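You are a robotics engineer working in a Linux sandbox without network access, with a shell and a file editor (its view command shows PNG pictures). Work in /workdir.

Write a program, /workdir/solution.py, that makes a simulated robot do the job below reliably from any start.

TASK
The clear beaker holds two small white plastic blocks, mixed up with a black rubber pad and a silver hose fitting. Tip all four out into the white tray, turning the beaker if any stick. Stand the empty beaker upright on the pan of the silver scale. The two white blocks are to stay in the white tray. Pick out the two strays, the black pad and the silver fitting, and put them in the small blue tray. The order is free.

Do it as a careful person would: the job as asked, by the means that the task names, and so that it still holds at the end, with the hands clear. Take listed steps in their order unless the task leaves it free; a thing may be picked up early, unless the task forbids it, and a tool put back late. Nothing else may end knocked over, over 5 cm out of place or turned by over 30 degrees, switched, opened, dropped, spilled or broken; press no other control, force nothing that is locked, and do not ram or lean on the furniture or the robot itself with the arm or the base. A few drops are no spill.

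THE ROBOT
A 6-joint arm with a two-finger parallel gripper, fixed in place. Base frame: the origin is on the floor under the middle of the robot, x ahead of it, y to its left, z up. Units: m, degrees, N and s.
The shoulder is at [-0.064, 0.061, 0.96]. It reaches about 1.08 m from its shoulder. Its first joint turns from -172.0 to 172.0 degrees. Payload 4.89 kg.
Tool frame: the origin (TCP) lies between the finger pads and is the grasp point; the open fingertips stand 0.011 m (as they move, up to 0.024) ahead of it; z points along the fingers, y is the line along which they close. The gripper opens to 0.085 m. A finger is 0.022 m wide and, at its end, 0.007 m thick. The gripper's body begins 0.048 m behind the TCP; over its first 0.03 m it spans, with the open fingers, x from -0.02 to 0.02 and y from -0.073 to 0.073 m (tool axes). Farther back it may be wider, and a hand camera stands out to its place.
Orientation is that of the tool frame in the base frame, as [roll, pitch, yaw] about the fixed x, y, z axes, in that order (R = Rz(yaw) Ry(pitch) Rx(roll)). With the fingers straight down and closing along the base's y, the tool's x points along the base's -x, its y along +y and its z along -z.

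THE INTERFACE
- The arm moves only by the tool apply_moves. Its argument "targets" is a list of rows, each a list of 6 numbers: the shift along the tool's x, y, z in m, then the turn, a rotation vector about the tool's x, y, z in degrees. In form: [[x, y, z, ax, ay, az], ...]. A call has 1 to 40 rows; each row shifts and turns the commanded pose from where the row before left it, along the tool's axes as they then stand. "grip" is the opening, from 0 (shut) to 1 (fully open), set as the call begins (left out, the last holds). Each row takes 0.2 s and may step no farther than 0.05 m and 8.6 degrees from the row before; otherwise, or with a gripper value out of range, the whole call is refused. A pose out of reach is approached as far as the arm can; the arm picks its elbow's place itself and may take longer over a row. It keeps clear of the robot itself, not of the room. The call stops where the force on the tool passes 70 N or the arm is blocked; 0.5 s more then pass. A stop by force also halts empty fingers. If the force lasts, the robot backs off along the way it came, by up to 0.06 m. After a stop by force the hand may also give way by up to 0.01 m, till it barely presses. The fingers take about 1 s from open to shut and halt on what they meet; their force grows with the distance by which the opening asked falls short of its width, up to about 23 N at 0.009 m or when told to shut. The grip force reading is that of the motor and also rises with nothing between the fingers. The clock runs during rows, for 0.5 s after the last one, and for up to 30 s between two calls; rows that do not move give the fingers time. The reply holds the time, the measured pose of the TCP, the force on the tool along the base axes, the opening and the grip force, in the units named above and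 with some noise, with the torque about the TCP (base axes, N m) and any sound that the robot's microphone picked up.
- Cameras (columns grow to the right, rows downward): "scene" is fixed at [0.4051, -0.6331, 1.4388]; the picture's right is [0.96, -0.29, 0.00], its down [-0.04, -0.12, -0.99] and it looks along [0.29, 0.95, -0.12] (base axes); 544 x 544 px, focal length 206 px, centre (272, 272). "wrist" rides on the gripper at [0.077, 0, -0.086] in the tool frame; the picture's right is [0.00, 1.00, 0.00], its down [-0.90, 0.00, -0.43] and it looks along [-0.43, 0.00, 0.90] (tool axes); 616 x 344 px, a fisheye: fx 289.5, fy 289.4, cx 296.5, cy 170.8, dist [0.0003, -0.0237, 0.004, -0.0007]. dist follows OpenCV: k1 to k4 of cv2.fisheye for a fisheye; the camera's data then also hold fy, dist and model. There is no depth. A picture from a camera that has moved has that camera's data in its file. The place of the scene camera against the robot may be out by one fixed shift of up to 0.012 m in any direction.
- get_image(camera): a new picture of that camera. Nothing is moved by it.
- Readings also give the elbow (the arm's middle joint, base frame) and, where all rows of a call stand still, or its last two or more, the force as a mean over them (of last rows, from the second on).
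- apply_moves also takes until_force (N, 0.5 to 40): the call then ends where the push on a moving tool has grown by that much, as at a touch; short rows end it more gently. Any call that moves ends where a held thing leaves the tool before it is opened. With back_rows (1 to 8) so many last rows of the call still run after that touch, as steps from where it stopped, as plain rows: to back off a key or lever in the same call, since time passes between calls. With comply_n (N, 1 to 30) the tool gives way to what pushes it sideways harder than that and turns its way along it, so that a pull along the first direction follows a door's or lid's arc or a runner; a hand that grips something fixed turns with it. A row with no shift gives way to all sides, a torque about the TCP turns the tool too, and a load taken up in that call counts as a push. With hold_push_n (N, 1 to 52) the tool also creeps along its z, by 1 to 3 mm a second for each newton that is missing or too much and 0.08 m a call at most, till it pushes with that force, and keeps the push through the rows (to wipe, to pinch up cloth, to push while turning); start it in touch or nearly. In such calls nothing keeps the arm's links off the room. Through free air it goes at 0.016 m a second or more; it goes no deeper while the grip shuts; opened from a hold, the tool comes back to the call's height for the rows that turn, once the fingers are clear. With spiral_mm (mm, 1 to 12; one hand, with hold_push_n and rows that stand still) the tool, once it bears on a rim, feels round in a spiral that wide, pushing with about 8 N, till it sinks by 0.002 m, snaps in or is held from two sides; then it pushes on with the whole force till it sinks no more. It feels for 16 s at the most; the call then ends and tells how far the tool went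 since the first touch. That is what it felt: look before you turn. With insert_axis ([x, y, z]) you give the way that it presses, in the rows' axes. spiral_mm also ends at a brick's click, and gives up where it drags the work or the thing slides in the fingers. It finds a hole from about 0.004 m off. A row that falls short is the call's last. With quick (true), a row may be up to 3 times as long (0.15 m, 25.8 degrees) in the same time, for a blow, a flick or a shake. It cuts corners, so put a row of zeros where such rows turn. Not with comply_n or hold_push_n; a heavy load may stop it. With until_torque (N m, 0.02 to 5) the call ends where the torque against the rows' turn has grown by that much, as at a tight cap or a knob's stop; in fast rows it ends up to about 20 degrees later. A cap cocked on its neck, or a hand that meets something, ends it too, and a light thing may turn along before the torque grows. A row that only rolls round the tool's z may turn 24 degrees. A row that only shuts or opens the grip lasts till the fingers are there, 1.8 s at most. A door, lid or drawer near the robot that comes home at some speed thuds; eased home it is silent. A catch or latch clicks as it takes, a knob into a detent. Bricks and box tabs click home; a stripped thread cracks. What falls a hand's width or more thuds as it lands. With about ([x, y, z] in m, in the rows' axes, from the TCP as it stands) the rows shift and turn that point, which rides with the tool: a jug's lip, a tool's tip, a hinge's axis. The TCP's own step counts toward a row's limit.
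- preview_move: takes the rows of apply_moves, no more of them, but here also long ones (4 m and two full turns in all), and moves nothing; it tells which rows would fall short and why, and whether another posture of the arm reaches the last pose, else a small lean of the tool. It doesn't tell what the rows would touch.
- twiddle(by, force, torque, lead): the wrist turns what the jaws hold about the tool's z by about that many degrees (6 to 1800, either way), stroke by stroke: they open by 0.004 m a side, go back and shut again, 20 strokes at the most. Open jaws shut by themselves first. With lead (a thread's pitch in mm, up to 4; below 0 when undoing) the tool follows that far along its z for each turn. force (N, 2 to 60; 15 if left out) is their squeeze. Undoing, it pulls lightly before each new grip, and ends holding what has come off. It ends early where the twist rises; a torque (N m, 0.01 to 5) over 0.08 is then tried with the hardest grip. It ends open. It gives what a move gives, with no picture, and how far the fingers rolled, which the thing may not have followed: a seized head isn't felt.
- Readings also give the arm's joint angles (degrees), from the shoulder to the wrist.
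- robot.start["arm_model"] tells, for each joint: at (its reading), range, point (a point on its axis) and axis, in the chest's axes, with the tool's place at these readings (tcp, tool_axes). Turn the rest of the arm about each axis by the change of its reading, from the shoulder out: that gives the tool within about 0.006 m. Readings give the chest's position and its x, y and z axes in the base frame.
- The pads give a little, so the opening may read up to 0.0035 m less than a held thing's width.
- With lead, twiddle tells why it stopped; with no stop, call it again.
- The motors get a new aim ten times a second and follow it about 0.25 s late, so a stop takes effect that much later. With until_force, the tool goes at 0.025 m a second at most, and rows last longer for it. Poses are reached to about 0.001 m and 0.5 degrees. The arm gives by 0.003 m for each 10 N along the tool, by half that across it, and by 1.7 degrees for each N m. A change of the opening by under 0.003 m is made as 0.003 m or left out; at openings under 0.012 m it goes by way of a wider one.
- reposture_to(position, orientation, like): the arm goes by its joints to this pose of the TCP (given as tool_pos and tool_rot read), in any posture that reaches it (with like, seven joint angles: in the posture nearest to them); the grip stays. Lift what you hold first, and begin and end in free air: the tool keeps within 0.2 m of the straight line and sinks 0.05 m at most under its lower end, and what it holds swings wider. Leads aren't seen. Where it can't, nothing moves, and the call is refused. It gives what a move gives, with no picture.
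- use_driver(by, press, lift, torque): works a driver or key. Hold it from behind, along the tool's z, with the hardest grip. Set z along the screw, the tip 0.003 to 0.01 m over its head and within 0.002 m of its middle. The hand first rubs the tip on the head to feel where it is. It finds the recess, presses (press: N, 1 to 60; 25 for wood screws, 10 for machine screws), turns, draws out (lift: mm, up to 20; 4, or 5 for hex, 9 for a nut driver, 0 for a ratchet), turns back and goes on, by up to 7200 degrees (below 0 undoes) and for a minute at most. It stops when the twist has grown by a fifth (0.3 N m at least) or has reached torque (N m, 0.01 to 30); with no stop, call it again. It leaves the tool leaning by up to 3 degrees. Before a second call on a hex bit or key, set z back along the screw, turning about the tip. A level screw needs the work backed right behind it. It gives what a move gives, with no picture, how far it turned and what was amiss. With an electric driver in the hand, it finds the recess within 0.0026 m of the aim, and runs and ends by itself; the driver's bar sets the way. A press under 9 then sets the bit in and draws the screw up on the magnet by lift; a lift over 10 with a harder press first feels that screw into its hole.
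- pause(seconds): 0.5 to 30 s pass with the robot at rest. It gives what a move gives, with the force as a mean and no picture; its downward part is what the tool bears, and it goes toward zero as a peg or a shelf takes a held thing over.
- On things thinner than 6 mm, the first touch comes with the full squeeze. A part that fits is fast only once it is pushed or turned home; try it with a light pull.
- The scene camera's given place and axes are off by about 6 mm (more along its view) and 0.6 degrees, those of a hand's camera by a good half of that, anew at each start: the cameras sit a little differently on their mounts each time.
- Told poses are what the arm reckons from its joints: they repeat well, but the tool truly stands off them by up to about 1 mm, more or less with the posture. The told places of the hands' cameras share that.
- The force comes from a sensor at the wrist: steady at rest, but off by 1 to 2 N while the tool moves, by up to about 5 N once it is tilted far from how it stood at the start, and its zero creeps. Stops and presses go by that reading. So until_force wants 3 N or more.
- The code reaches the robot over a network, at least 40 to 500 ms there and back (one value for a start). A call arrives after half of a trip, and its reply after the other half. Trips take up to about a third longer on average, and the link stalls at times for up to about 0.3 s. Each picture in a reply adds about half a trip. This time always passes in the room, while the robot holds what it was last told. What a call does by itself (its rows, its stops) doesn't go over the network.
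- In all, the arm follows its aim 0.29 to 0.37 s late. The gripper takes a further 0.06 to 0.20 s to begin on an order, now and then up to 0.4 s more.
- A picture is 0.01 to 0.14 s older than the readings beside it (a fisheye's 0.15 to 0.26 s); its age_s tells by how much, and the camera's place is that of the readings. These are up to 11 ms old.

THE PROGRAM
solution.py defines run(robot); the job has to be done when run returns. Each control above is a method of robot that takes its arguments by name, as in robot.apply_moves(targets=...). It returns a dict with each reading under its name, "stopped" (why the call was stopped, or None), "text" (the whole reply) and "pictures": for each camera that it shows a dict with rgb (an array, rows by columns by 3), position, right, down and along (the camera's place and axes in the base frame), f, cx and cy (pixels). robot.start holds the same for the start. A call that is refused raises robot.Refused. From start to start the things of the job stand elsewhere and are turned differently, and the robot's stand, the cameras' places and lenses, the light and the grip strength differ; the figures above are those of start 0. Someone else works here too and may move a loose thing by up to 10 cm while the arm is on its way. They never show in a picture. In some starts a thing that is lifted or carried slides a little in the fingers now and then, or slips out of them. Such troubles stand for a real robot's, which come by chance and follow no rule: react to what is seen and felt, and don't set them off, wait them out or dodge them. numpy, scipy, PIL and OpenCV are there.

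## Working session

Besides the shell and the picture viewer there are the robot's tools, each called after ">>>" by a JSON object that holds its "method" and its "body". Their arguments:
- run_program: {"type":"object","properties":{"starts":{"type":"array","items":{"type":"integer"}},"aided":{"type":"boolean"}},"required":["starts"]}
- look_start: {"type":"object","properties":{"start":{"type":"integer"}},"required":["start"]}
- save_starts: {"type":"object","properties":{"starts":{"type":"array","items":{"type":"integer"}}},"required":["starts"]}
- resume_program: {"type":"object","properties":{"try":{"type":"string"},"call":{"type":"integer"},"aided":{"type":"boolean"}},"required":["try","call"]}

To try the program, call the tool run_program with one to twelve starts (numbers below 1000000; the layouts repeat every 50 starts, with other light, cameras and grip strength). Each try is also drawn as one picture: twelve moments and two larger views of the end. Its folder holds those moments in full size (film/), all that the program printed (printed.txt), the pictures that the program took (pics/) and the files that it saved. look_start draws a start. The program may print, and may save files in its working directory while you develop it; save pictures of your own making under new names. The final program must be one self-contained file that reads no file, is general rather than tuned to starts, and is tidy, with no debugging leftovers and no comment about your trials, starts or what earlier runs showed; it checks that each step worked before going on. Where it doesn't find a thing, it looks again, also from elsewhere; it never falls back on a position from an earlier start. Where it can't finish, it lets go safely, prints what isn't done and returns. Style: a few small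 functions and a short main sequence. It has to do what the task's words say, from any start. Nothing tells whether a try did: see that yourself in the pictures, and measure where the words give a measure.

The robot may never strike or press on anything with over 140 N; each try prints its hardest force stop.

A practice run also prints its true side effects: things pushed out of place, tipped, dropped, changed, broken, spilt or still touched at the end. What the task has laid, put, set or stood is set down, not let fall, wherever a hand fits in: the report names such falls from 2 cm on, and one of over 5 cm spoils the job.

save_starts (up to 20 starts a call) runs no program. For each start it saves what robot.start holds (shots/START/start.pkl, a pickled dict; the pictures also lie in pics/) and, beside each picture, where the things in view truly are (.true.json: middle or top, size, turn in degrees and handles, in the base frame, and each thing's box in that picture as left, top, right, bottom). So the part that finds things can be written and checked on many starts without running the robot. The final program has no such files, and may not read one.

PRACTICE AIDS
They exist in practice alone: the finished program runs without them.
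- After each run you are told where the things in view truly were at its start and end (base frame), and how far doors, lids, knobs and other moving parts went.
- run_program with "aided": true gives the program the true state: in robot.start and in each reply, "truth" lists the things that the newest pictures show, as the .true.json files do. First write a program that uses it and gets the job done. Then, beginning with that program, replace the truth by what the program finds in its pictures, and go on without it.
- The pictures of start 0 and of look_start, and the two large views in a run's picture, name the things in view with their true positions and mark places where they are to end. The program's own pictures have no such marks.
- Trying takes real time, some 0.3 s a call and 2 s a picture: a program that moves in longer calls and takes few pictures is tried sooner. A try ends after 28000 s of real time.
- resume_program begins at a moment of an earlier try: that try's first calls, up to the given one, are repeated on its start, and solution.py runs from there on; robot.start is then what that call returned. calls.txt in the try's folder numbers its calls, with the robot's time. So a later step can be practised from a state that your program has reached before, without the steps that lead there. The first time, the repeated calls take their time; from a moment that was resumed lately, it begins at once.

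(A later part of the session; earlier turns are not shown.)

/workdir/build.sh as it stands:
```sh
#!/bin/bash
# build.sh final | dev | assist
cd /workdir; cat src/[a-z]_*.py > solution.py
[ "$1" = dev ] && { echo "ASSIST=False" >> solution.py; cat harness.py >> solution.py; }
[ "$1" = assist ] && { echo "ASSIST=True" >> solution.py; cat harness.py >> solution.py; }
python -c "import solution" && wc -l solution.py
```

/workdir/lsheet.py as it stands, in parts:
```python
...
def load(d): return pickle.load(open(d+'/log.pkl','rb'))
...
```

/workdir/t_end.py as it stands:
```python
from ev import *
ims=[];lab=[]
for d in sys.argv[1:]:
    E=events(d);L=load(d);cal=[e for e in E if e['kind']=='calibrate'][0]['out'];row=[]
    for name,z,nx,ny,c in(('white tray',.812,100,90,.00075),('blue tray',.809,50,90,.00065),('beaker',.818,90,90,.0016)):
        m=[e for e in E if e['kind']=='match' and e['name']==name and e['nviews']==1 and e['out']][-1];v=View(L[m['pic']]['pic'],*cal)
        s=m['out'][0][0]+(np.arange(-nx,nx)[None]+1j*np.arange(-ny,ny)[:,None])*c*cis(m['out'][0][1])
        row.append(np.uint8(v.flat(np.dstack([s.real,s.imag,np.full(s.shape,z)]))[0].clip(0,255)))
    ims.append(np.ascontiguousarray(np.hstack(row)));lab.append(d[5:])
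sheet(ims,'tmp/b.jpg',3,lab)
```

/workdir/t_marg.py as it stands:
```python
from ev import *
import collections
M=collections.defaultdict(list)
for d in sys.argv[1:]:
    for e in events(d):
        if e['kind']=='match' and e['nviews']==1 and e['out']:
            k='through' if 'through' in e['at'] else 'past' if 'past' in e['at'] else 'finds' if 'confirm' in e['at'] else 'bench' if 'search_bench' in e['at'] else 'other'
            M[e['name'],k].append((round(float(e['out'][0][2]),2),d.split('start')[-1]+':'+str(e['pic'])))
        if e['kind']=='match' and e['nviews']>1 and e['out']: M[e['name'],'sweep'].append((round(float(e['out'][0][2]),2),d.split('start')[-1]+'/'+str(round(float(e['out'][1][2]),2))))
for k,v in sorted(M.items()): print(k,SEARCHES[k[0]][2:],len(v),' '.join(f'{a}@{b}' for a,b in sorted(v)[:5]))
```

>>> {"method": "run_program", "body": {"starts": [600,601,602,606,611,612,616,620,622,627,519,566]}}

```text
start 600: the program ran to its end; ended at 334 s after 139 calls; force stops 0; side effects: none; picture: runs/056_start600/film.png
truly, at the start (base frame, m): lab beaker middle [0.37, 0.375, 0.847], turned 14.0 degrees; weighing tray middle [0.636, 0.187, 0.817], turned -90.0 degrees; bench scale pan top [0.528, 0.57, 0.818], turned -45.0 degrees; weighing tray top [0.636, 0.187, 0.804], turned -90.0 degrees; spacer tray middle [0.871, -0.007, 0.807], turned -43.0 degrees; hose fitting middle [0.385, 0.371, 0.815], turned 14.0 degrees; bench scale tare button middle [0.493, 0.457, 0.819], slid to -0.0 (shut 0.0, open 0.002)
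truly, at the end (base frame, m): lab beaker middle [0.526, 0.568, 0.865], turned 39.0 degrees; weighing tray middle [0.636, 0.187, 0.817], turned -90.0 degrees; bench scale pan top [0.528, 0.57, 0.818], turned -45.0 degrees; guide block middle [0.63, 0.157, 0.813], turned -126.0 degrees; weighing tray top [0.636, 0.187, 0.804], turned -90.0 degrees; guide block middle [0.587, 0.181, 0.813], turned 54.0 degrees; spare clamp pad middle [0.889, 0.011, 0.809], turned 103.0 degrees; spacer tray middle [0.871, -0.006, 0.807], turned -43.0 degrees; hose fitting middle [0.865, -0.02, 0.815], turned 33.0 degrees; tester power switch middle [0.8, 0.303, 0.864], turned to 60.0 degrees (shut 0.0, open 60.0); print button middle [0.743, 0.4, 0.89], slid to -0.0 (shut 0.0, open 0.004); mode dial middle [0.849, 0.255, 0.864], turned to 0.0 degrees (shut 0.0, open 120.0); printer switch middle [0.708, 0.446, 0.895], turned to 60.0 degrees (shut 0.0, open 60.0); reset button middle [0.884, 0.184, 0.86], slid to -0.0 (shut 0.0, open 0.004); start button middle [0.925, 0.143, 0.86], slid to -0.0 (shut 0.0, open 0.004); bench scale tare button middle [0.493, 0.457, 0.819], slid to -0.0 (shut 0.0, open 0.002)
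truly, parts that move: bench scale tare button slides from 0 (shut) to 2 (open) mm: -0 at the start, -0 to -0 on the way, -0 at the end; emergency stop button slides from 0 (shut) to 8 (open) mm: 0 at the start, 0 to 0 on the way, 0 at the end; mode dial turns from 0 (shut) to 120 (open) degrees: 0 at the start, 0 to 0 on the way, 0 at the end; tester power switch turns from 0 (shut) to 60 (open) degrees: 60 at the start, 60 to 60 on the way, 60 at the end; start button slides from 0 (shut) to 4 (open) mm: -0 at the start, -0 to -0 on the way, -0 at the end; reset button slides from 0 (shut) to 4 (open) mm: -0 at the start, -0 to -0 on the way, -0 at the end; print button slides from 0 (shut) to 4 (open) mm: -0 at the start, -0 to -0 on the way, -0 at the end; printer switch turns from 0 (shut) to 60 (open) degrees: 60 at the start, 60 to 60 on the way, 60 at the end

start 601: the program ran to its end; ended at 336 s after 137 calls; force stops 0; side effects: none; picture: runs/056_start601/film.png
truly, at the start (base frame, m): lab beaker middle [0.501, 0.339, 0.847], turned 27.0 degrees; weighing tray middle [0.757, 0.081, 0.817], turned 31.0 degrees; bench scale pan top [0.616, 0.555, 0.818], turned -45.0 degrees; weighing tray top [0.757, 0.081, 0.804], turned 31.0 degrees; spacer tray middle [0.939, -0.082, 0.807], turned -98.0 degrees
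truly, at the end (base frame, m): lab beaker middle [0.613, 0.553, 0.865], turned 39.0 degrees; weighing tray middle [0.757, 0.081, 0.817], turned 31.0 degrees; bench scale pan top [0.616, 0.555, 0.818], turned -45.0 degrees; guide block middle [0.722, 0.098, 0.809], turned 130.0 degrees; weighing tray top [0.757, 0.081, 0.804], turned 31.0 degrees; guide block middle [0.736, 0.074, 0.813], turned -21.0 degrees; spare clamp pad middle [0.963, -0.084, 0.819], turned 43.0 degrees; spacer tray middle [0.939, -0.082, 0.807], turned -98.0 degrees; hose fitting middle [0.914, -0.081, 0.811], turned -86.0 degrees; reset button middle [0.884, 0.184, 0.86], slid to -0.0 (shut 0.0, open 0.004); start button middle [0.925, 0.143, 0.86], slid to -0.0 (shut 0.0, open 0.004); mode dial middle [0.849, 0.255, 0.864], turned to 0.0 degrees (shut 0.0, open 120.0); tester power switch middle [0.8, 0.303, 0.864], turned to 60.0 degrees (shut 0.0, open 60.0); emergency stop button middle [0.965, 0.194, 0.878], slid to 0.0 (shut 0.0, open 0.008); print button middle [0.743, 0.4, 0.89], slid to -0.0 (shut 0.0, open 0.004); printer switch middle [0.708, 0.446, 0.895], turned to 60.0 degrees (shut 0.0, open 60.0)
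truly, parts that move: reset button slides from 0 (shut) to 4 (open) mm: -0 at the start, -0 to -0 on the way, -0 at the end; emergency stop button slides from 0 (shut) to 8 (open) mm: 0 at the start, 0 to 0 on the way, 0 at the end; mode dial turns from 0 (shut) to 120 (open) degrees: 0 at the start, 0 to 0 on the way, 0 at the end; tester power switch turns from 0 (shut) to 60 (open) degrees: 60 at the start, 60 to 60 on the way, 60 at the end; start button slides from 0 (shut) to 4 (open) mm: -0 at the start, -0 to -0 on the way, -0 at the end; print button slides from 0 (shut) to 4 (open) mm: -0 at the start, -0 to -0 on the way, -0 at the end; printer switch turns from 0 (shut) to 60 (open) degrees: 60 at the start, 60 to 60 on the way, 60 at the end; bench scale tare button slides from 0 (shut) to 2 (open) mm: -0 at the start, -0 to -0 on the way, -0 at the end

start 602: the program ran to its end; ended at 354 s after 139 calls; force stops 0; side effects: none; picture: runs/056_start602/film.png
truly, at the start (base frame, m): lab beaker middle [0.506, 0.361, 0.847], turned -36.0 degrees; weighing tray middle [0.818, 0.132, 0.817], turned 53.0 degrees; bench scale pan top [0.561, 0.603, 0.818], turned -45.0 degrees; weighing tray top [0.818, 0.132, 0.804], turned 53.0 degrees; spacer tray middle [0.892, -0.072, 0.807], turned -164.0 degrees; bench scale tare button middle [0.526, 0.491, 0.819], slid to -0.0 (shut 0.0, open 0.002)
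truly, at the end (base frame, m): lab beaker middle [0.559, 0.602, 0.865], turned -25.0 degrees; weighing tray middle [0.818, 0.132, 0.817], turned 54.0 degrees; bench scale pan top [0.561, 0.603, 0.818], turned -45.0 degrees; guide block middle [0.791, 0.157, 0.809], turned -49.0 degrees; weighing tray top [0.818, 0.132, 0.804], turned 54.0 degrees; guide block middle [0.841, 0.101, 0.809], turned -42.0 degrees; spare clamp pad middle [0.888, -0.049, 0.809], turned -171.0 degrees; spacer tray middle [0.892, -0.069, 0.807], turned -164.0 degrees; hose fitting middle [0.902, -0.086, 0.811], turned -87.0 degrees; reset button middle [0.919, 0.219, 0.86], slid to -0.0 (shut 0.0, open 0.004); start button middle [0.96, 0.178, 0.86], slid to -0.0 (shut 0.0, open 0.004); mode dial middle [0.884, 0.29, 0.864], turned to 0.0 degrees (shut 0.0, open 120.0); tester power switch middle [0.836, 0.338, 0.864], turned to 60.0 degrees (shut 0.0, open 60.0); emergency stop button middle [1.001, 0.23, 0.878], slid to 0.0 (shut 0.0, open 0.008); print button middle [0.779, 0.435, 0.89], slid to -0.0 (shut 0.0, open 0.004); printer switch middle [0.743, 0.482, 0.895], turned to 60.0 degrees (shut 0.0, open 60.0)
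truly, parts that move: bench scale tare button slides from 0 (shut) to 2 (open) mm: -0 at the start, -0 to -0 on the way, -0 at the end; emergency stop button slides from 0 (shut) to 8 (open) mm: 0 at the start, 0 to 0 on the way, 0 at the end; start button slides from 0 (shut) to 4 (open) mm: -0 at the start, -0 to -0 on the way, -0 at the end; reset button slides from 0 (shut) to 4 (open) mm: -0 at the start, -0 to -0 on the way, -0 at the end; mode dial turns from 0 (shut) to 120 (open) degrees: 0 at the start, 0 to 0 on the way, 0 at the end; tester power switch turns from 0 (shut) to 60 (open) degrees: 60 at the start, 60 to 60 on the way, 60 at the end; print button slides from 0 (shut) to 4 (open) mm: -0 at the start, -0 to -0 on the way, -0 at the end; printer switch turns from 0 (shut) to 60 (open) degrees: 60 at the start, 60 to 60 on the way, 60 at the end

start 606: the program ran to its end; ended at 373 s after 155 calls; force stops 0; side effects: none; picture: runs/056_start606/film.png
truly, at the start (base frame, m): lab beaker middle [0.436, 0.311, 0.847], turned 44.0 degrees; weighing tray middle [0.561, 0.15, 0.817], turned 157.0 degrees; bench scale pan top [0.525, 0.568, 0.818], turned -45.0 degrees; weighing tray top [0.561, 0.15, 0.804], turned 157.0 degrees; spacer tray middle [0.768, -0.078, 0.807], turned -76.0 degrees; parts bin middle [-0.092, 0.785, 1.093], turned 135.0 degrees; bench scale tare button middle [0.491, 0.455, 0.819], slid to -0.0 (shut 0.0, open 0.002); bench scale middle [0.513, 0.555, 0.809], turned -45.0 degrees
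truly, at the end (base frame, m): lab beaker middle [0.527, 0.566, 0.865], turned 80.0 degrees; weighing tray middle [0.561, 0.153, 0.817], turned 158.0 degrees; bench scale pan top [0.525, 0.568, 0.818], turned -45.0 degrees; guide block middle [0.551, 0.12, 0.809], turned -19.0 degrees; weighing tray top [0.561, 0.153, 0.804], turned 158.0 degrees; guide block middle [0.594, 0.102, 0.812], turned -165.0 degrees; spare clamp pad middle [0.794, -0.073, 0.809], turned 147.0 degrees; spacer tray middle [0.768, -0.077, 0.807], turned -76.0 degrees; hose fitting middle [0.756, -0.082, 0.811], turned -87.0 degrees; tester power switch middle [0.8, 0.303, 0.864], turned to 60.0 degrees (shut 0.0, open 60.0); bench scale tare button middle [0.491, 0.455, 0.819], slid to -0.0 (shut 0.0, open 0.002)
truly, parts that move: bench scale tare button slides from 0 (shut) to 2 (open) mm: -0 at the start, -0 to -0 on the way, -0 at the end; emergency stop button slides from 0 (shut) to 8 (open) mm: 0 at the start, 0 to 0 on the way, 0 at the end; start button slides from 0 (shut) to 4 (open) mm: -0 at the start, -0 to -0 on the way, -0 at the end; reset button slides from 0 (shut) to 4 (open) mm: -0 at the start, -0 to -0 on the way, -0 at the end; mode dial turns from 0 (shut) to 120 (open) degrees: 0 at the start, 0 to 0 on the way, 0 at the end; tester power switch turns from 0 (shut) to 60 (open) degrees: 60 at the start, 60 to 60 on the way, 60 at the end; alcohol dispenser dish slides from 0 (shut) to 12 (open) mm: -0 at the start, -0 to -0 on the way, -0 at the end; printer switch turns from 0 (shut) to 60 (open) degrees: 60 at the start, 60 to 60 on the way, 60 at the end

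start 611: the program ran to its end; ended at 533 s after 206 calls; force stops 0; side effects: none; picture: runs/056_start611/film.png
truly, at the start (base frame, m): lab beaker middle [0.691, 0.128, 0.847], turned 175.0 degrees; weighing tray middle [0.767, -0.047, 0.817], turned 28.0 degrees; bench scale pan top [0.588, 0.56, 0.818], turned -45.0 degrees; weighing tray top [0.767, -0.047, 0.804], turned 28.0 degrees; spacer tray middle [1.028, -0.263, 0.807], turned -120.0 degrees
truly, at the end (base frame, m): lab beaker middle [0.588, 0.556, 0.865], turned -154.0 degrees; weighing tray middle [0.767, -0.047, 0.817], turned 28.0 degrees; bench scale pan top [0.588, 0.56, 0.818], turned -45.0 degrees; guide block middle [0.725, -0.064, 0.809], turned -23.0 degrees; weighing tray top [0.767, -0.047, 0.804], turned 28.0 degrees; guide block middle [0.766, -0.01, 0.809], turned 168.0 degrees; spare clamp pad middle [1.053, -0.279, 0.809], turned -110.0 degrees; spacer tray middle [1.028, -0.263, 0.807], turned -120.0 degrees; hose fitting middle [1.016, -0.252, 0.811], turned -96.0 degrees; reset button middle [0.884, 0.113, 0.86], slid to -0.0 (shut 0.0, open 0.004); start button middle [0.925, 0.072, 0.86], slid to -0.0 (shut 0.0, open 0.004); mode dial middle [0.849, 0.184, 0.864], turned to 0.0 degrees (shut 0.0, open 120.0); emergency stop button middle [0.965, 0.124, 0.878], slid to 0.0 (shut 0.0, open 0.008); tester power switch middle [0.8, 0.232, 0.864], turned to 60.0 degrees (shut 0.0, open 60.0); print button middle [0.743, 0.329, 0.89], slid to -0.0 (shut 0.0, open 0.004); plug-in relay middle [1.061, -0.064, 0.81], turned 135.0 degrees
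truly, parts that move: printer switch turns from 0 (shut) to 60 (open) degrees: 60 at the start, 60 to 60 on the way, 60 at the end; print button slides from 0 (shut) to 4 (open) mm: -0 at the start, -0 to -0 on the way, -0 at the end; bench scale tare button slides from 0 (shut) to 2 (open) mm: -0 at the start, -0 to -0 on the way, -0 at the end; emergency stop button slides from 0 (shut) to 8 (open) mm: 0 at the start, 0 to 0 on the way, 0 at the end; start button slides from 0 (shut) to 4 (open) mm: -0 at the start, -0 to -0 on the way, -0 at the end; reset button slides from 0 (shut) to 4 (open) mm: -0 at the start, -0 to -0 on the way, -0 at the end; tester power switch turns from 0 (shut) to 60 (open) degrees: 60 at the start, 60 to 60 on the way, 60 at the end; mode dial turns from 0 (shut) to 120 (open) degrees: 0 at the start, 0 to 0 on the way, 0 at the end
trouble: stopped in row 30: the held thing left the tool; the commanded pose is now the measured on

start 612: the program ran to its end; ended at 417 s after 148 calls; force stops 0; side effects: none; picture: runs/056_start612/film.png
truly, at the start (base frame, m): lab beaker middle [0.539, 0.308, 0.847], turned -23.0 degrees; weighing tray middle [0.709, 0.041, 0.817], turned -63.0 degrees; bench scale pan top [0.508, 0.592, 0.818], turned -45.0 degrees; weighing tray top [0.709, 0.041, 0.804], turned -63.0 degrees; spacer tray middle [0.945, -0.156, 0.807], turned 155.0 degrees
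truly, at the end (base frame, m): lab beaker middle [0.504, 0.591, 0.865], turned -2.0 degrees; weighing tray middle [0.709, 0.041, 0.817], turned -63.0 degrees; bench scale pan top [0.508, 0.592, 0.818], turned -45.0 degrees; guide block middle [0.769, 0.018, 0.813], turned 0.0 degrees; weighing tray top [0.709, 0.041, 0.804], turned -63.0 degrees; guide block middle [0.687, 0.076, 0.812], turned 44.0 degrees; spare clamp pad middle [0.954, -0.137, 0.809], turned 97.0 degrees; spacer tray middle [0.945, -0.156, 0.807], turned 155.0 degrees; hose fitting middle [0.939, -0.176, 0.811], turned -90.0 degrees; reset button middle [0.849, 0.148, 0.86], slid to -0.0 (shut 0.0, open 0.004); mode dial middle [0.813, 0.219, 0.864], turned to 0.0 degrees (shut 0.0, open 120.0); start button middle [0.89, 0.107, 0.86], slid to -0.0 (shut 0.0, open 0.004); tester power switch middle [0.765, 0.267, 0.864], turned to 60.0 degrees (shut 0.0, open 60.0); emergency stop button middle [0.93, 0.159, 0.878], slid to 0.0 (shut 0.0, open 0.008); print button middle [0.708, 0.364, 0.89], slid to -0.0 (shut 0.0, open 0.004); printer switch middle [0.672, 0.411, 0.895], turned to 60.0 degrees (shut 0.0, open 60.0)
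truly, parts that move: printer switch turns from 0 (shut) to 60 (open) degrees: 60 at the start, 60 to 60 on the way, 60 at the end; print button slides from 0 (shut) to 4 (open) mm: -0 at the start, -0 to -0 on the way, -0 at the end; bench scale tare button slides from 0 (shut) to 2 (open) mm: -0 at the start, -0 to -0 on the way, -0 at the end; emergency stop button slides from 0 (shut) to 8 (open) mm: 0 at the start, 0 to 0 on the way, 0 at the end; reset button slides from 0 (shut) to 4 (open) mm: -0 at the start, -0 to -0 on the way, -0 at the end; mode dial turns from 0 (shut) to 120 (open) degrees: 0 at the start, 0 to 0 on the way, 0 at the end; start button slides from 0 (shut) to 4 (open) mm: -0 at the start, -0 to -0 on the way, -0 at the end; tester power switch turns from 0 (shut) to 60 (open) degrees: 60 at the start, 60 to 60 on the way, 60 at the end

start 616: the program ran to its end; ended at 320 s after 136 calls; force stops 0; side effects: none; picture: runs/056_start616/film.png
truly, at the start (base frame, m): lab beaker middle [0.588, 0.085, 0.847], turned 123.0 degrees; weighing tray middle [0.548, -0.296, 0.817], turned 68.0 degrees; bench scale pan top [0.828, 0.335, 0.818], turned -90.0 degrees; weighing tray top [0.548, -0.296, 0.804], turned 68.0 degrees; spacer tray middle [0.528, -0.543, 0.807], turned 84.0 degrees; start button middle [0.755, -0.203, 0.86], slid to -0.0 (shut 0.0, open 0.004); reset button middle [0.755, -0.145, 0.86], slid to -0.0 (shut 0.0, open 0.004); emergency stop button middle [0.82, -0.195, 0.878], slid to 0.0 (shut 0.0, open 0.008); plug-in relay middle [0.755, -0.395, 0.81], turned 90.0 degrees; mode dial middle [0.78, -0.07, 0.864], turned to 0.0 degrees (shut 0.0, open 120.0)
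truly, at the end (base frame, m): lab beaker middle [0.827, 0.332, 0.865], turned 144.0 degrees; weighing tray middle [0.548, -0.294, 0.817], turned 69.0 degrees; bench scale pan top [0.828, 0.335, 0.818], turned -90.0 degrees; guide block middle [0.542, -0.311, 0.813], turned 142.0 degrees; weighing tray top [0.548, -0.294, 0.804], turned 69.0 degrees; guide block middle [0.537, -0.23, 0.812], turned 20.0 degrees; spare clamp pad middle [0.549, -0.541, 0.809], turned 35.0 degrees; spacer tray middle [0.53, -0.534, 0.807], turned 80.0 degrees; hose fitting middle [0.509, -0.529, 0.811], turned -129.0 degrees; start button middle [0.755, -0.203, 0.86], slid to -0.0 (shut 0.0, open 0.004); reset button middle [0.755, -0.145, 0.86], slid to -0.0 (shut 0.0, open 0.004); emergency stop button middle [0.82, -0.195, 0.878], slid to 0.0 (shut 0.0, open 0.008); plug-in relay middle [0.755, -0.395, 0.81], turned 90.0 degrees; mode dial middle [0.78, -0.07, 0.864], turned to 0.0 degrees (shut 0.0, open 120.0); relay tray middle [0.77, -0.42, 0.809], turned 90.0 degrees; plug-in relay middle [0.785, -0.445, 0.81], turned 90.0 degrees
truly, parts that move: start button slides from 0 (shut) to 4 (open) mm: -0 at the start, -0 to -0 on the way, -0 at the end; reset button slides from 0 (shut) to 4 (open) mm: -0 at the start, -0 to -0 on the way, -0 at the end; emergency stop button slides from 0 (shut) to 8 (open) mm: 0 at the start, 0 to 0 on the way, 0 at the end; mode dial turns from 0 (shut) to 120 (open) degrees: 0 at the start, 0 to 0 on the way, 0 at the end; tester power switch turns from 0 (shut) to 60 (open) degrees: 60 at the start, 60 to 60 on the way, 60 at the end; print button slides from 0 (shut) to 4 (open) mm: -0 at the start, -0 to -0 on the way, -0 at the end; printer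 switch turns from 0 (shut) to 60 (open) degrees: 60 at the start, 60 to 60 on the way, 60 at the end; alcohol dispenser dish slides from 0 (shut) to 12 (open) mm: -0 at the start, -0 to -0 on the way, -0 at the end

start 620: the program ran to its end; ended at 326 s after 139 calls; force stops 0; side effects: none; picture: runs/056_start620/film.png
truly, at the start (base frame, m): lab beaker middle [0.309, 0.28, 0.847], turned 110.0 degrees; weighing tray middle [0.797, 0.019, 0.817], turned -140.0 degrees; bench scale pan top [0.489, 0.532, 0.818], turned -45.0 degrees; guide block middle [0.318, 0.271, 0.809], turned 110.0 degrees; weighing tray top [0.797, 0.019, 0.804], turned -140.0 degrees; spacer tray middle [0.722, -0.125, 0.807], turned -163.0 degrees; bench scale tare button middle [0.455, 0.419, 0.819], slid to -0.0 (shut 0.0, open 0.002); bench scale middle [0.477, 0.519, 0.809], turned -45.0 degrees
truly, at the end (base frame, m): lab beaker middle [0.489, 0.526, 0.865], turned 163.0 degrees; weighing tray middle [0.797, 0.019, 0.817], turned -140.0 degrees; bench scale pan top [0.489, 0.532, 0.818], turned -45.0 degrees; guide block middle [0.789, 0.045, 0.812], turned 125.0 degrees; weighing tray top [0.797, 0.019, 0.804], turned -140.0 degrees; guide block middle [0.814, 0.048, 0.813], turned 151.0 degrees; spare clamp pad middle [0.719, -0.104, 0.809], turned 93.0 degrees; spacer tray middle [0.722, -0.125, 0.807], turned -163.0 degrees; hose fitting middle [0.728, -0.144, 0.811], turned -96.0 degrees; reset button middle [0.849, 0.148, 0.86], slid to -0.0 (shut 0.0, open 0.004); start button middle [0.89, 0.107, 0.86], slid to -0.0 (shut 0.0, open 0.004); mode dial middle [0.813, 0.219, 0.864], turned to 0.0 degrees (shut 0.0, open 120.0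); emergency stop button middle [0.93, 0.159, 0.878], slid to 0.0 (shut 0.0, open 0.008); tester power switch middle [0.765, 0.267, 0.864], turned to 60.0 degrees (shut 0.0, open 60.0); plug-in relay middle [1.025, -0.028, 0.81], turned 135.0 degrees; print button middle [0.708, 0.364, 0.89], slid to -0.0 (shut 0.0, open 0.004)
truly, parts that move: bench scale tare button slides from 0 (shut) to 2 (open) mm: -0 at the start, -0 to -0 on the way, -0 at the end; printer switch turns from 0 (shut) to 60 (open) degrees: 60 at the start, 60 to 60 on the way, 60 at the end; print button slides from 0 (shut) to 4 (open) mm: -0 at the start, -0 to -0 on the way, -0 at the end; emergency stop button slides from 0 (shut) to 8 (open) mm: 0 at the start, 0 to 0 on the way, 0 at the end; tester power switch turns from 0 (shut) to 60 (open) degrees: 60 at the start, 60 to 60 on the way, 60 at the end; start button slides from 0 (shut) to 4 (open) mm: -0 at the start, -0 to -0 on the way, -0 at the end; reset button slides from 0 (shut) to 4 (open) mm: -0 at the start, -0 to -0 on the way, -0 at the end; mode dial turns from 0 (shut) to 120 (open) degrees: 0 at the start, 0 to 0 on the way, 0 at the end

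start 622: the program ran to its end; ended at 350 s after 137 calls; force stops 0; side effects: none; picture: runs/056_start622/film.png
truly, at the start (base frame, m): lab beaker middle [0.383, -0.302, 0.847], turned 101.0 degrees; weighing tray middle [0.208, -0.562, 0.817], turned -163.0 degrees; bench scale pan top [0.831, -0.34, 0.818], turned -135.0 degrees; guide block middle [0.391, -0.312, 0.809], turned 101.0 degrees; weighing tray top [0.208, -0.562, 0.804], turned -163.0 degrees; spacer tray middle [0.085, -0.811, 0.807], turned 125.0 degrees; hose fitting middle [0.388, -0.287, 0.815], turned 101.0 degrees; tester power switch middle [0.55, -0.553, 0.864], turned to 60.0 degrees (shut 0.0, open 60.0); mode dial middle [0.502, -0.601, 0.864], turned to 0.0 degrees (shut 0.0, open 120.0); reset button middle [0.431, -0.636, 0.86], slid to -0.0 (shut 0.0, open 0.004); print button middle [0.647, -0.496, 0.89], slid to -0.0 (shut 0.0, open 0.004); start button middle [0.39, -0.677, 0.86], slid to -0.0 (shut 0.0, open 0.004); printer switch middle [0.694, -0.46, 0.895], turned to 60.0 degrees (shut 0.0, open 60.0)
truly, at the end (base frame, m): lab beaker middle [0.831, -0.339, 0.865], turned 156.0 degrees; weighing tray middle [0.209, -0.563, 0.817], turned -163.0 degrees; bench scale pan top [0.831, -0.34, 0.818], turned -135.0 degrees; guide block middle [0.2, -0.583, 0.809], turned 164.0 degrees; weighing tray top [0.209, -0.563, 0.804], turned -163.0 degrees; guide block middle [0.216, -0.535, 0.809], turned 93.0 degrees; spare clamp pad middle [0.069, -0.824, 0.819], turned 27.0 degrees; spacer tray middle [0.085, -0.811, 0.807], turned 125.0 degrees; hose fitting middle [0.104, -0.802, 0.811], turned 12.0 degrees; start button middle [0.39, -0.677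, 0.86], slid to -0.0 (shut 0.0, open 0.004); reset button middle [0.431, -0.636, 0.86], slid to -0.0 (shut 0.0, open 0.004); emergency stop button middle [0.442, -0.718, 0.878], slid to 0.0 (shut 0.0, open 0.008); mode dial middle [0.502, -0.601, 0.864], turned to 0.0 degrees (shut 0.0, open 120.0); plug-in relay middle [0.254, -0.813, 0.81], turned 45.0 degrees; tester power switch middle [0.55, -0.553, 0.864], turned to 60.0 degrees (shut 0.0, open 60.0); relay tray middle [0.247, -0.842, 0.809], turned 45.0 degrees
truly, parts that move: tester power switch turns from 0 (shut) to 60 (open) degrees: 60 at the start, 60 to 60 on the way, 60 at the end; mode dial turns from 0 (shut) to 120 (open) degrees: 0 at the start, 0 to 0 on the way, 0 at the end; reset button slides from 0 (shut) to 4 (open) mm: -0 at the start, -0 to -0 on the way, -0 at the end; print button slides from 0 (shut) to 4 (open) mm: -0 at the start, -0 to -0 on the way, -0 at the end; start button slides from 0 (shut) to 4 (open) mm: -0 at the start, -0 to -0 on the way, -0 at the end; printer switch turns from 0 (shut) to 60 (open) degrees: 60 at the start, 60 to 60 on the way, 60 at the end; bench scale tare button slides from 0 (shut) to 2 (open) mm: -0 at the start, -0 to -0 on the way, -0 at the end; emergency stop button slides from 0 (shut) to 8 (open) mm: 0 at the start, 0 to 0 on the way, 0 at the end

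start 627: the program ran to its end; ended at 381 s after 144 calls; force stops 0; side effects: none; picture: runs/056_start627/film.png
truly, at the start (base frame, m): lab beaker middle [0.595, 0.099, 0.847], turned -90.0 degrees; weighing tray middle [0.73, 0.004, 0.817], turned -75.0 degrees; bench scale pan top [0.56, 0.54, 0.818], turned -45.0 degrees; guide block middle [0.589, 0.11, 0.809], turned -90.0 degrees; weighing tray top [0.73, 0.004, 0.804], turned -75.0 degrees; guide block middle [0.612, 0.101, 0.809], turned -90.0 degrees; spacer tray middle [0.938, -0.17, 0.807], turned -109.0 degrees; start button middle [0.89, 0.107, 0.86], slid to -0.0 (shut 0.0, open 0.004); mode dial middle [0.813, 0.219, 0.864], turned to 0.0 degrees (shut 0.0, open 120.0); tester power switch middle [0.765, 0.267, 0.864], turned to 60.0 degrees (shut 0.0, open 60.0); emergency stop button middle [0.93, 0.159, 0.878], slid to 0.0 (shut 0.0, open 0.008)
truly, at the end (base frame, m): lab beaker middle [0.558, 0.536, 0.865], turned -44.0 degrees; weighing tray middle [0.73, 0.004, 0.817], turned -75.0 degrees; bench scale pan top [0.56, 0.54, 0.818], turned -45.0 degrees; guide block middle [0.692, -0.02, 0.809], turned -119.0 degrees; weighing tray top [0.73, 0.004, 0.804], turned -75.0 degrees; guide block middle [0.687, 0.03, 0.809], turned 70.0 degrees; spare clamp pad middle [0.923, -0.164, 0.809], turned 101.0 degrees; spacer tray middle [0.937, -0.172, 0.807], turned -110.0 degrees; hose fitting middle [0.961, -0.179, 0.811], turned -7.0 degrees; reset button middle [0.849, 0.148, 0.86], slid to -0.0 (shut 0.0, open 0.004); start button middle [0.89, 0.107, 0.86], slid to -0.0 (shut 0.0, open 0.004); mode dial middle [0.813, 0.219, 0.864], turned to 0.0 degrees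 (shut 0.0, open 120.0); tester power switch middle [0.765, 0.267, 0.864], turned to 60.0 degrees (shut 0.0, open 60.0); emergency stop button middle [0.93, 0.159, 0.878], slid to 0.0 (shut 0.0, open 0.008); print button middle [0.708, 0.364, 0.89], slid to -0.0 (shut 0.0, open 0.004); plug-in relay middle [1.025, -0.028, 0.81], turned 135.0 degrees
truly, parts that move: start button slides from 0 (shut) to 4 (open) mm: -0 at the start, -0 to -0 on the way, -0 at the end; mode dial turns from 0 (shut) to 120 (open) degrees: 0 at the start, 0 to 0 on the way, 0 at the end; tester power switch turns from 0 (shut) to 60 (open) degrees: 60 at the start, 60 to 60 on the way, 60 at the end; emergency stop button slides from 0 (shut) to 8 (open) mm: 0 at the start, 0 to 0 on the way, 0 at the end; printer switch turns from 0 (shut) to 60 (open) degrees: 60 at the start, 60 to 60 on the way, 60 at the end; print button slides from 0 (shut) to 4 (open) mm: -0 at the start, -0 to -0 on the way, -0 at the end; bench scale tare button slides from 0 (shut) to 2 (open) mm: -0 at the start, -0 to -0 on the way, -0 at the end; reset button slides from 0 (shut) to 4 (open) mm: -0 at the start, -0 to -0 on the way, -0 at the end

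start 519: the program ran to its end; ended at 348 s after 136 calls; force stops 0; side effects: none; picture: runs/056_start519/film.png
truly, at the start (base frame, m): lab beaker middle [0.435, 0.228, 0.847], turned 122.0 degrees; weighing tray middle [0.795, -0.078, 0.817], turned -55.0 degrees; bench scale pan top [0.607, 0.508, 0.818], turned -45.0 degrees; guide block middle [0.446, 0.221, 0.809], turned 121.0 degrees; weighing tray top [0.795, -0.078, 0.804], turned -55.0 degrees; guide block middle [0.422, 0.217, 0.809], turned 122.0 degrees; spare clamp pad middle [0.413, 0.231, 0.819], turned 122.0 degrees; spacer tray middle [0.96, -0.014, 0.807], turned -141.0 degrees; hose fitting middle [0.435, 0.244, 0.815], turned 121.0 degrees; bench scale tare button middle [0.572, 0.395, 0.819], slid to -0.0 (shut 0.0, open 0.002); printer switch middle [0.779, 0.375, 0.895], turned to 60.0 degrees (shut 0.0, open 60.0); print button middle [0.814, 0.329, 0.89], slid to -0.0 (shut 0.0, open 0.004); bench scale middle [0.594, 0.495, 0.809], turned -45.0 degrees; tester power switch middle [0.871, 0.232, 0.864], turned to 60.0 degrees (shut 0.0, open 60.0); label roll middle [0.861, 0.415, 0.833], turned 135.0 degrees; mode dial middle [0.919, 0.184, 0.864], turned to 0.0 degrees (shut 0.0, open 120.0)
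truly, at the end (base frame, m): lab beaker middle [0.606, 0.507, 0.865], turned 167.0 degrees; weighing tray middle [0.795, -0.079, 0.817], turned -54.0 degrees; bench scale pan top [0.607, 0.508, 0.818], turned -45.0 degrees; guide block middle [0.791, -0.062, 0.812], turned -159.0 degrees; weighing tray top [0.795, -0.079, 0.804], turned -54.0 degrees; guide block middle [0.819, -0.063, 0.809], turned -88.0 degrees; spare clamp pad middle [0.97, -0.036, 0.809], turned 77.0 degrees; spacer tray middle [0.958, -0.021, 0.807], turned -143.0 degrees; hose fitting middle [0.944, -0.016, 0.811], turned -133.0 degrees; reset button middle [0.955, 0.113, 0.86], slid to -0.0 (shut 0.0, open 0.004); start button middle [0.996, 0.072, 0.86], slid to -0.0 (shut 0.0, open 0.004); mode dial middle [0.919, 0.184, 0.864], turned to 0.0 degrees (shut 0.0, open 120.0); tester power switch middle [0.871, 0.232, 0.864], turned to 60.0 degrees (shut 0.0, open 60.0); emergency stop button middle [1.036, 0.124, 0.878], slid to 0.0 (shut 0.0, open 0.008)
truly, parts that move: bench scale tare button slides from 0 (shut) to 2 (open) mm: -0 at the start, -0 to -0 on the way, -0 at the end; printer switch turns from 0 (shut) to 60 (open) degrees: 60 at the start, 60 to 60 on the way, 60 at the end; print button slides from 0 (shut) to 4 (open) mm: -0 at the start, -0 to -0 on the way, -0 at the end; tester power switch turns from 0 (shut) to 60 (open) degrees: 60 at the start, 60 to 60 on the way, 60 at the end; mode dial turns from 0 (shut) to 120 (open) degrees: 0 at the start, 0 to 0 on the way, 0 at the end; emergency stop button slides from 0 (shut) to 8 (open) mm: 0 at the start, 0 to 0 on the way, 0 at the end; start button slides from 0 (shut) to 4 (open) mm: -0 at the start, -0 to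 -0 on the way, -0 at the end; reset button slides from 0 (shut) to 4 (open) mm: -0 at the start, -0 to -0 on the way, -0 at the end

start 566: the program ran to its end; ended at 394 s after 160 calls; force stops 0; side effects: none; picture: runs/056_start566/film.png
truly, at the start (base frame, m): lab beaker middle [0.588, 0.085, 0.847], turned 123.0 degrees; weighing tray middle [0.548, -0.296, 0.817], turned 68.0 degrees; bench scale pan top [0.828, 0.335, 0.818], turned -90.0 degrees; guide block middle [0.599, 0.079, 0.809], turned 123.0 degrees; weighing tray top [0.548, -0.296, 0.804], turned 68.0 degrees; guide block middle [0.575, 0.073, 0.809], turned 123.0 degrees; spacer tray middle [0.528, -0.543, 0.807], turned 84.0 degrees; hose fitting middle [0.587, 0.101, 0.815], turned 123.0 degrees; print button middle [0.808, 0.107, 0.89], slid to -0.0 (shut 0.0, open 0.004); tester power switch middle [0.78, -0.002, 0.864], turned to 60.0 degrees (shut 0.0, open 60.0); printer switch middle [0.816, 0.165, 0.895], turned to 60.0 degrees (shut 0.0, open 60.0); mode dial middle [0.78, -0.07, 0.864], turned to 0.0 degrees (shut 0.0, open 120.0); reset button middle [0.755, -0.145, 0.86], slid to -0.0 (shut 0.0, open 0.004); bench scale tare button middle [0.724, 0.28, 0.819], slid to -0.0 (shut 0.0, open 0.002); start button middle [0.755, -0.203, 0.86], slid to -0.0 (shut 0.0, open 0.004); label roll middle [0.902, 0.135, 0.833], turned 90.0 degrees
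truly, at the end (base frame, m): lab beaker middle [0.828, 0.331, 0.865], turned 145.0 degrees; weighing tray middle [0.549, -0.296, 0.817], turned 68.0 degrees; bench scale pan top [0.828, 0.335, 0.818], turned -90.0 degrees; guide block middle [0.496, -0.313, 0.809], turned 56.0 degrees; weighing tray top [0.549, -0.296, 0.804], turned 68.0 degrees; guide block middle [0.549, -0.283, 0.813], turned 36.0 degrees; spare clamp pad middle [0.512, -0.546, 0.809], turned -139.0 degrees; spacer tray middle [0.528, -0.543, 0.807], turned 84.0 degrees; hose fitting middle [0.551, -0.544, 0.811], turned -129.0 degrees; start button middle [0.755, -0.203, 0.86], slid to -0.0 (shut 0.0, open 0.004); reset button middle [0.755, -0.145, 0.86], slid to -0.0 (shut 0.0, open 0.004); emergency stop button middle [0.82, -0.195, 0.878], slid to 0.0 (shut 0.0, open 0.008); plug-in relay middle [0.755, -0.395, 0.81], turned 90.0 degrees; relay tray middle [0.77, -0.42, 0.809], turned 90.0 degrees; mode dial middle [0.78, -0.07, 0.864], turned to 0.0 degrees (shut 0.0, open 120.0); plug-in relay middle [0.785, -0.445, 0.81], turned 90.0 degrees
truly, parts that move: print button slides from 0 (shut) to 4 (open) mm: -0 at the start, -0 to -0 on the way, -0 at the end; tester power switch turns from 0 (shut) to 60 (open) degrees: 60 at the start, 60 to 60 on the way, 60 at the end; printer switch turns from 0 (shut) to 60 (open) degrees: 60 at the start, 60 to 60 on the way, 60 at the end; mode dial turns from 0 (shut) to 120 (open) degrees: 0 at the start, 0 to 0 on the way, 0 at the end; reset button slides from 0 (shut) to 4 (open) mm: -0 at the start, -0 to -0 on the way, -0 at the end; bench scale tare button slides from 0 (shut) to 2 (open) mm: -0 at the start, -0 to -0 on the way, -0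 at the end; start button slides from 0 (shut) to 4 (open) mm: -0 at the start, -0 to -0 on the way, -0 at the end; emergency stop button slides from 0 (shut) to 8 (open) mm: 0 at the start, 0 to 0 on the way, 0 at the end
```

```bash
cd /workdir; python ev.py x runs/056_start611 | cut -c1-220 | head -70; python t_marg.py runs/056_* | tail -20; python t_end.py runs/056_*
```

```text
== runs/056_start611
  plan_pour -73;  shows_through_beaker True;   #65 t185 attempts/weigh/stand_beaker/feel/follow {'until_force': 4} z0.8855 w69.8 f[-1.1 -1.7  0. ] stopped in row 22: the force on the tool changed by as much 
  is_on_pan True;
  parts pic20 fitting7:0.91 pad6:0.94 block10:0.96 block10:0.94;
  parts pic21 fitting7:0.92 pad6:0.93 block10:0.96 block10:0.96;  pick pad merit5.2 w3 o12 4.7;  covered_in [];  covered_in [222];
  parts pic24 fitting7:0.91 block10:0.97 block10:0.95;  pick fitting merit1.2 w27 o36 26.9;   #112 t318 sort_strays/move_to_blue/locate/look/travel/go/follow {} z0.8745 w0.0 f[-0.1  0.1 -0.4] stopped in row 30: the held 
  trouble stopped in row 30: the held thing left the tool; the commanded pose is now the measured one;  covered_in [229];
  parts pic34 block10:0.97 block10:0.96;
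  parts pic35 block10:0.97 block10:0.96;
  parts pic36 block10:0.97 block10:0.96;
  parts pic37 block10:0.97 block10:0.96;  find_lost ('Found', np.complex128(0.9027257790173477-0.22558775801898195j), np.float64(8.197508764173051), np.float64(0.8757801028163261), 'fitting', 0.007);  on_bench ('Found', 
  parts pic48 block10:0.97 block10:0.96;
('beaker', 'finds') (0.41, 0.48) 12 0.77@611:10 0.79@616:10 0.8@622:10 0.81@620:10 0.82@519:10
('beaker', 'other') (0.41, 0.48) 36 0.78@611:11 0.8@622:11 0.81@566:30 0.82@622:28 0.83@519:11
('beaker', 'sweep') (0.41, 0.48) 12 0.57@620/0.34 0.58@612/0.32 0.62@601/0.29 0.67@606/0.29 0.67@627/0.33
('blue tray', 'finds') (0.45, 0.55) 13 0.97@519:7 0.97@566:7 0.97@600:7 0.97@601:7 0.97@602:7
('blue tray', 'other') (0.45, 0.55) 49 0.87@616:22 0.9@611:33 0.91@600:22 0.91@600:25 0.91@611:22
('blue tray', 'sweep') (0.45, 0.55) 13 0.81@612/0.02 0.9@601/0.03 0.9@611/0.03 0.9@611/0.04 0.92@602/0.02
('scale', 'finds') (0.33, 0.28) 12 0.51@602:9 0.53@601:9 0.53@627:9 0.55@600:9 0.56@622:9
('scale', 'other') (0.33, 0.28) 24 0.8@612:18 0.8@612:28 0.82@611:18 0.82@627:18 0.83@519:18
('scale', 'past') (0.33, 0.28) 12 0.5@616:16 0.56@612:16 0.58@566:16 0.58@622:16 0.6@519:16
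('scale', 'sweep') (0.33, 0.28) 12 0.64@611/0.32 0.67@519/0.32 0.71@627/0.27 0.72@616/0.36 0.73@600/0.3
('white tray', 'finds') (0.41, 0.43) 12 0.95@566:8 0.98@519:8 0.98@606:8 0.98@616:8 0.99@600:8
('white tray', 'other') (0.41, 0.43) 55 0.93@566:21 0.93@566:25 0.93@616:21 0.93@616:24 0.93@616:29
('white tray', 'past') (0.41, 0.43) 12 0.69@602:13 0.74@519:13 0.74@601:13 0.76@606:13 0.76@611:13
('white tray', 'sweep') (0.41, 0.43) 12 0.55@519/0.27 0.59@627/0.25 0.6@566/0.27 0.6@602/0.28 0.6@616/0.28
('white tray', 'through') (0.41, 0.43) 12 0.53@601:14 0.53@620:14 0.54@600:14 0.62@602:14 0.62@606:14
```

View /workdir/runs/056_start611/film.png

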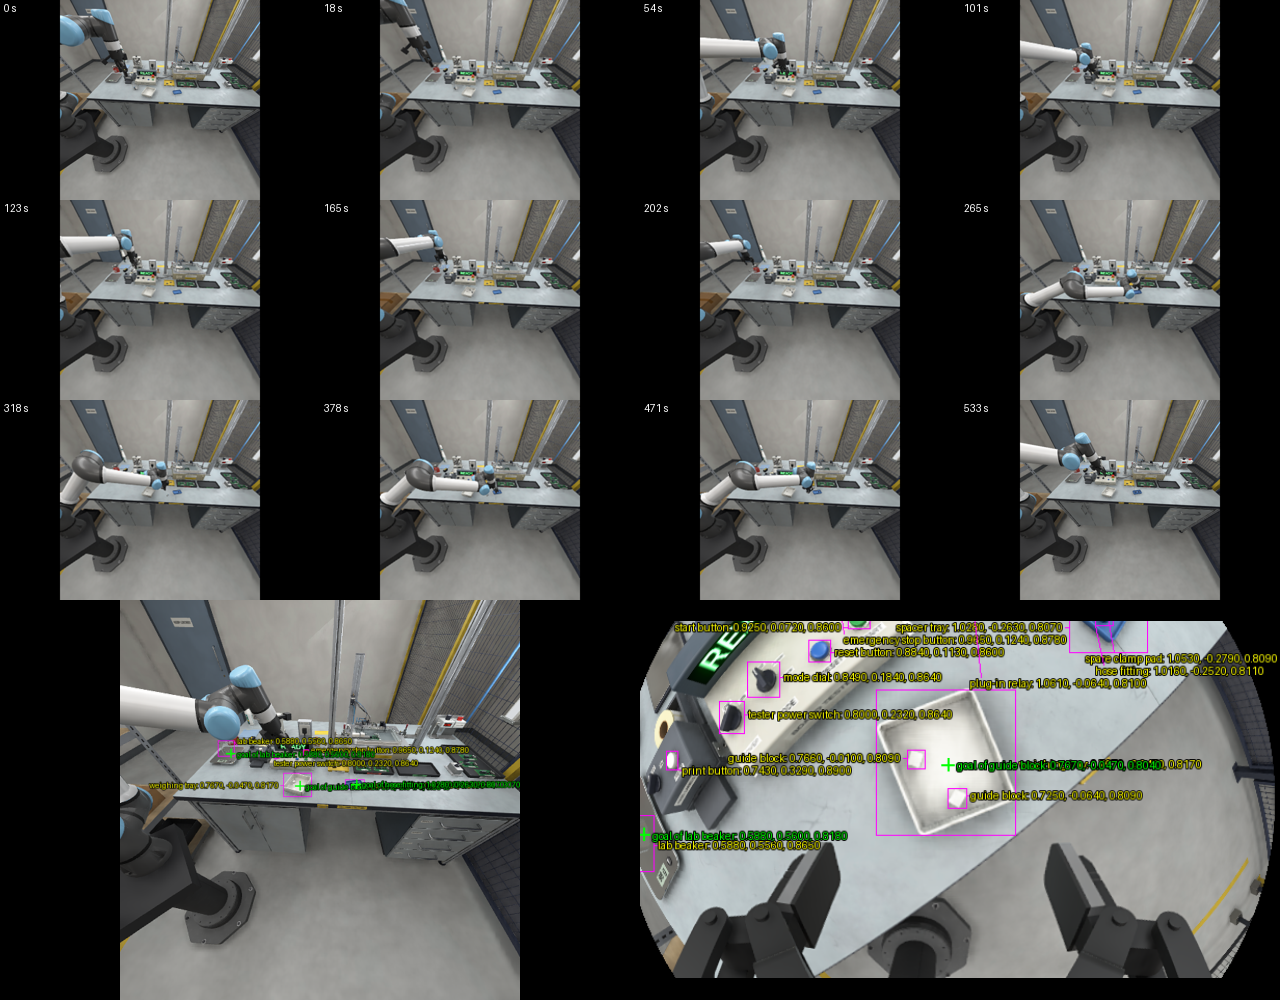

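```bash
cd /workdir && cat > t_slip2.py <<'EOF'
import pickle,glob,collections,numpy as np
rows=[]
for d in sorted(glob.glob('runs/0[2-5]*_start*')):
    try: EV=pickle.load(open(d+'/ev.pkl','rb'))
    except Exception: continue
    for i,e in enumerate(EV):
        if e['kind']=='pick' and 'move_to_blue' in e['at']:
            g=[a for a in e['args'] if isinstance(a,(list,tuple)) and a[0]=='Grip']
            if not g: continue
            g=g[0]; part=g[-1]
            if isinstance(e.get('out'),str) and 'left the tool' not in e['out']: res='fail'
            else:
                res='ok'
                if isinstance(e.get('out'),str): res='slip'
                for f in EV[i+1:]:
                    if f['kind']=='pick' or (f['kind']=='covered_in' and 'count' in f['at']): break
                    if f['kind']=='move' and f['stopped'] and 'left the tool' in f['stopped']: res='slip'
            skew=abs((g[3]-part[2]+45)%90-45)
            rows.append((part[4],round(part[5]*1000),round(g[4]*1000),round(skew),res,d))
C=collections.defaultdict(collections.Counter)
for n,h,w,s,r,d in rows: C[n,h,w//3*3][r]+=1
for k in sorted(C): print(k,dict(C[k]))
print([r for r in rows if r[0]=='fitting' and r[2]>=25])
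EOF
python t_slip2.py
```

```text
('fitting', 1, 15) {'ok': 1}
('fitting', 7, 15) {'ok': 95, 'slip': 2, 'fail': 1}
('fitting', 7, 18) {'ok': 3}
('fitting', 7, 21) {'ok': 29}
('fitting', 7, 24) {'ok': 3}
('fitting', 7, 27) {'ok': 1, 'slip': 1}
('fitting', 23, 15) {'ok': 20}
('pad', 6, 3) {'ok': 56, 'slip': 1, 'fail': 1}
('pad', 6, 12) {'ok': 54, 'fail': 4}
('pad', 6, 15) {'ok': 6, 'fail': 6}
('pad', 6, 27) {'ok': 1}
('pad', 6, 30) {'ok': 9}
('pad', 9, 12) {'ok': 15, 'fail': 6}
('pad', 9, 15) {'ok': 1}
('pad', 30, 3) {'ok': 16, 'slip': 2}
[('fitting', 7, 25, 12, 'ok', 'runs/025_start30'), ('fitting', 7, 27, 36, 'ok', 'runs/026_start63'), ('fitting', 7, 26, 36, 'ok', 'runs/032_start157'), ('fitting', 7, 27, 36, 'slip', 'runs/056_start611')]
```

View /workdir/tmp/b.jpg

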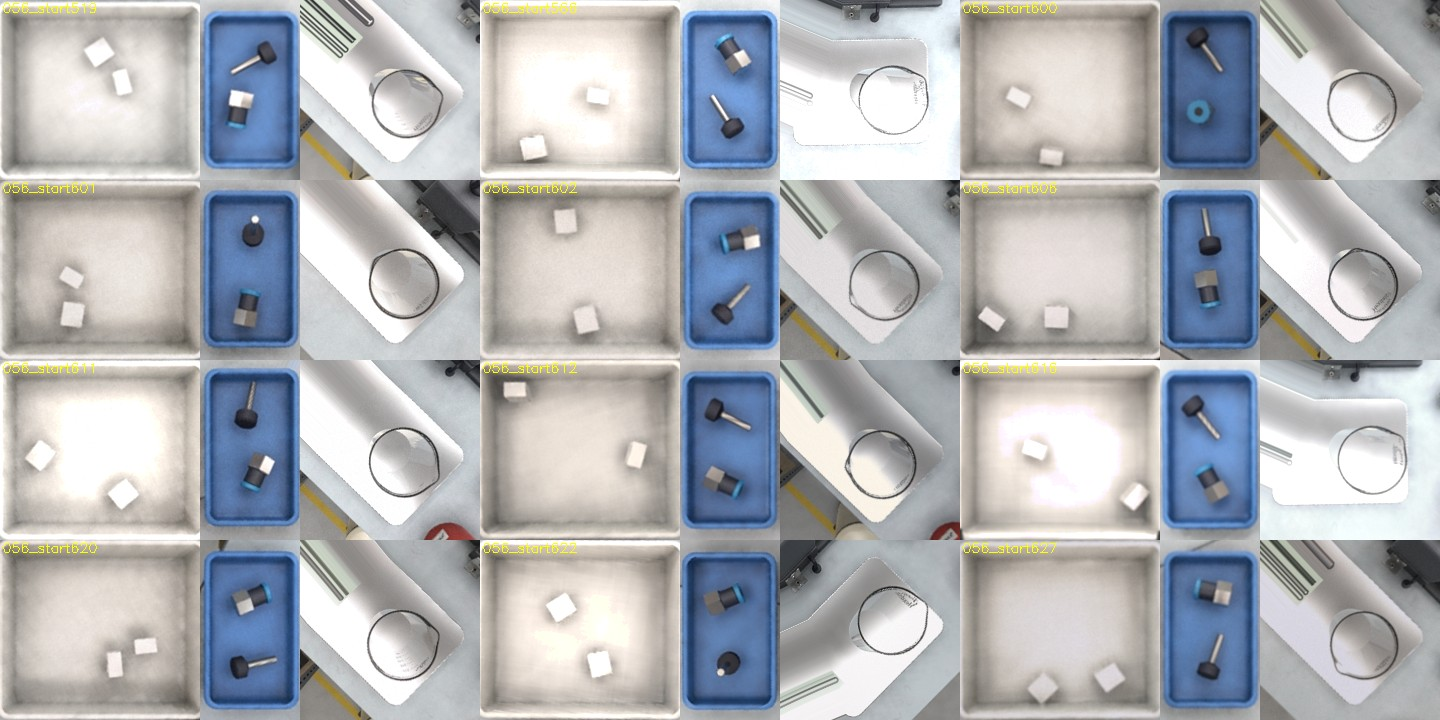

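```bash
cd /workdir && cp -r src tmp/src_056 && ./build.sh final && awk 'length>120{print FILENAME": "FNR}' solution.py; python - <<'EOF'
import ast,re,collections
src=open('solution.py').read();tree=ast.parse(src)
defs=set()
for n in ast.walk(tree):
    if isinstance(n,(ast.FunctionDef,ast.ClassDef)): defs.add(n.name)
for n in tree.body:
    if isinstance(n,ast.Assign):
        for t in n.targets:
            for x in ast.walk(t):
                if isinstance(x,ast.Name): defs.add(x.id)
    if isinstance(n,(ast.Import,ast.ImportFrom)):
        for a in n.names: defs.add(a.asname or a.name)
words=collections.Counter(re.findall(r'\w+',src))
print('unused top-level:',[d for d in defs if words[d]<2])
for f in ast.walk(tree):
    if isinstance(f,ast.FunctionDef):
        st={x.id for x in ast.walk(f) if isinstance(x,ast.Name) and isinstance(x.ctx,ast.Store)}|{a.arg for a in f.args.args}
        ld={x.id for x in ast.walk(f) if isinstance(x,ast.Name) and isinstance(x.ctx,ast.Load)}
        u=st-ld-{'_','self'}
        if u: print(f.name,u)
L=sorted(((f.end_lineno-f.lineno+1,f.name) for f in ast.walk(tree) if isinstance(f,ast.FunctionDef)),reverse=True)
print(L[:6],len(L))
for k in re.findall(r'^    "([a-z ]+)": \(\d',src,re.M):
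    if src.count('"%s"'%k)<2: print('unused feature',k)
EOF
grep -nE 'open\(|pickle|truth|print\(|import os|sleep|TODO|trial|start [0-9]' solution.py
```

```text
1023 solution.py
unused top-level: []
count_in_blue {'arm'}
[(18, 'run'), (17, 'locate'), (16, 'pinches'), (15, 'take_beaker'), (14, 'pour'), (14, 'move_to_blue')] 110
416:def footprint(part):
455:            free = all(abs(footprint(other) - part.spot).min() > 0.002 for other in parts)
456:            if name in lacking(names, parts) and free and room_in(tray, footprint(part)).min() > -0.004:
483:    return np.concatenate([footprint(thing) for thing in things
489:    body = footprint(part) - part.spot
523:             if box_distance((footprint(tray) - spot) / cis(grip.angle), FINGER + grip.width / 2 + 0.006).min() > 0.005]
1020:        print(f"Stopped, because {trouble}. Not done:", "; ".join(name for name, _ in steps))
```

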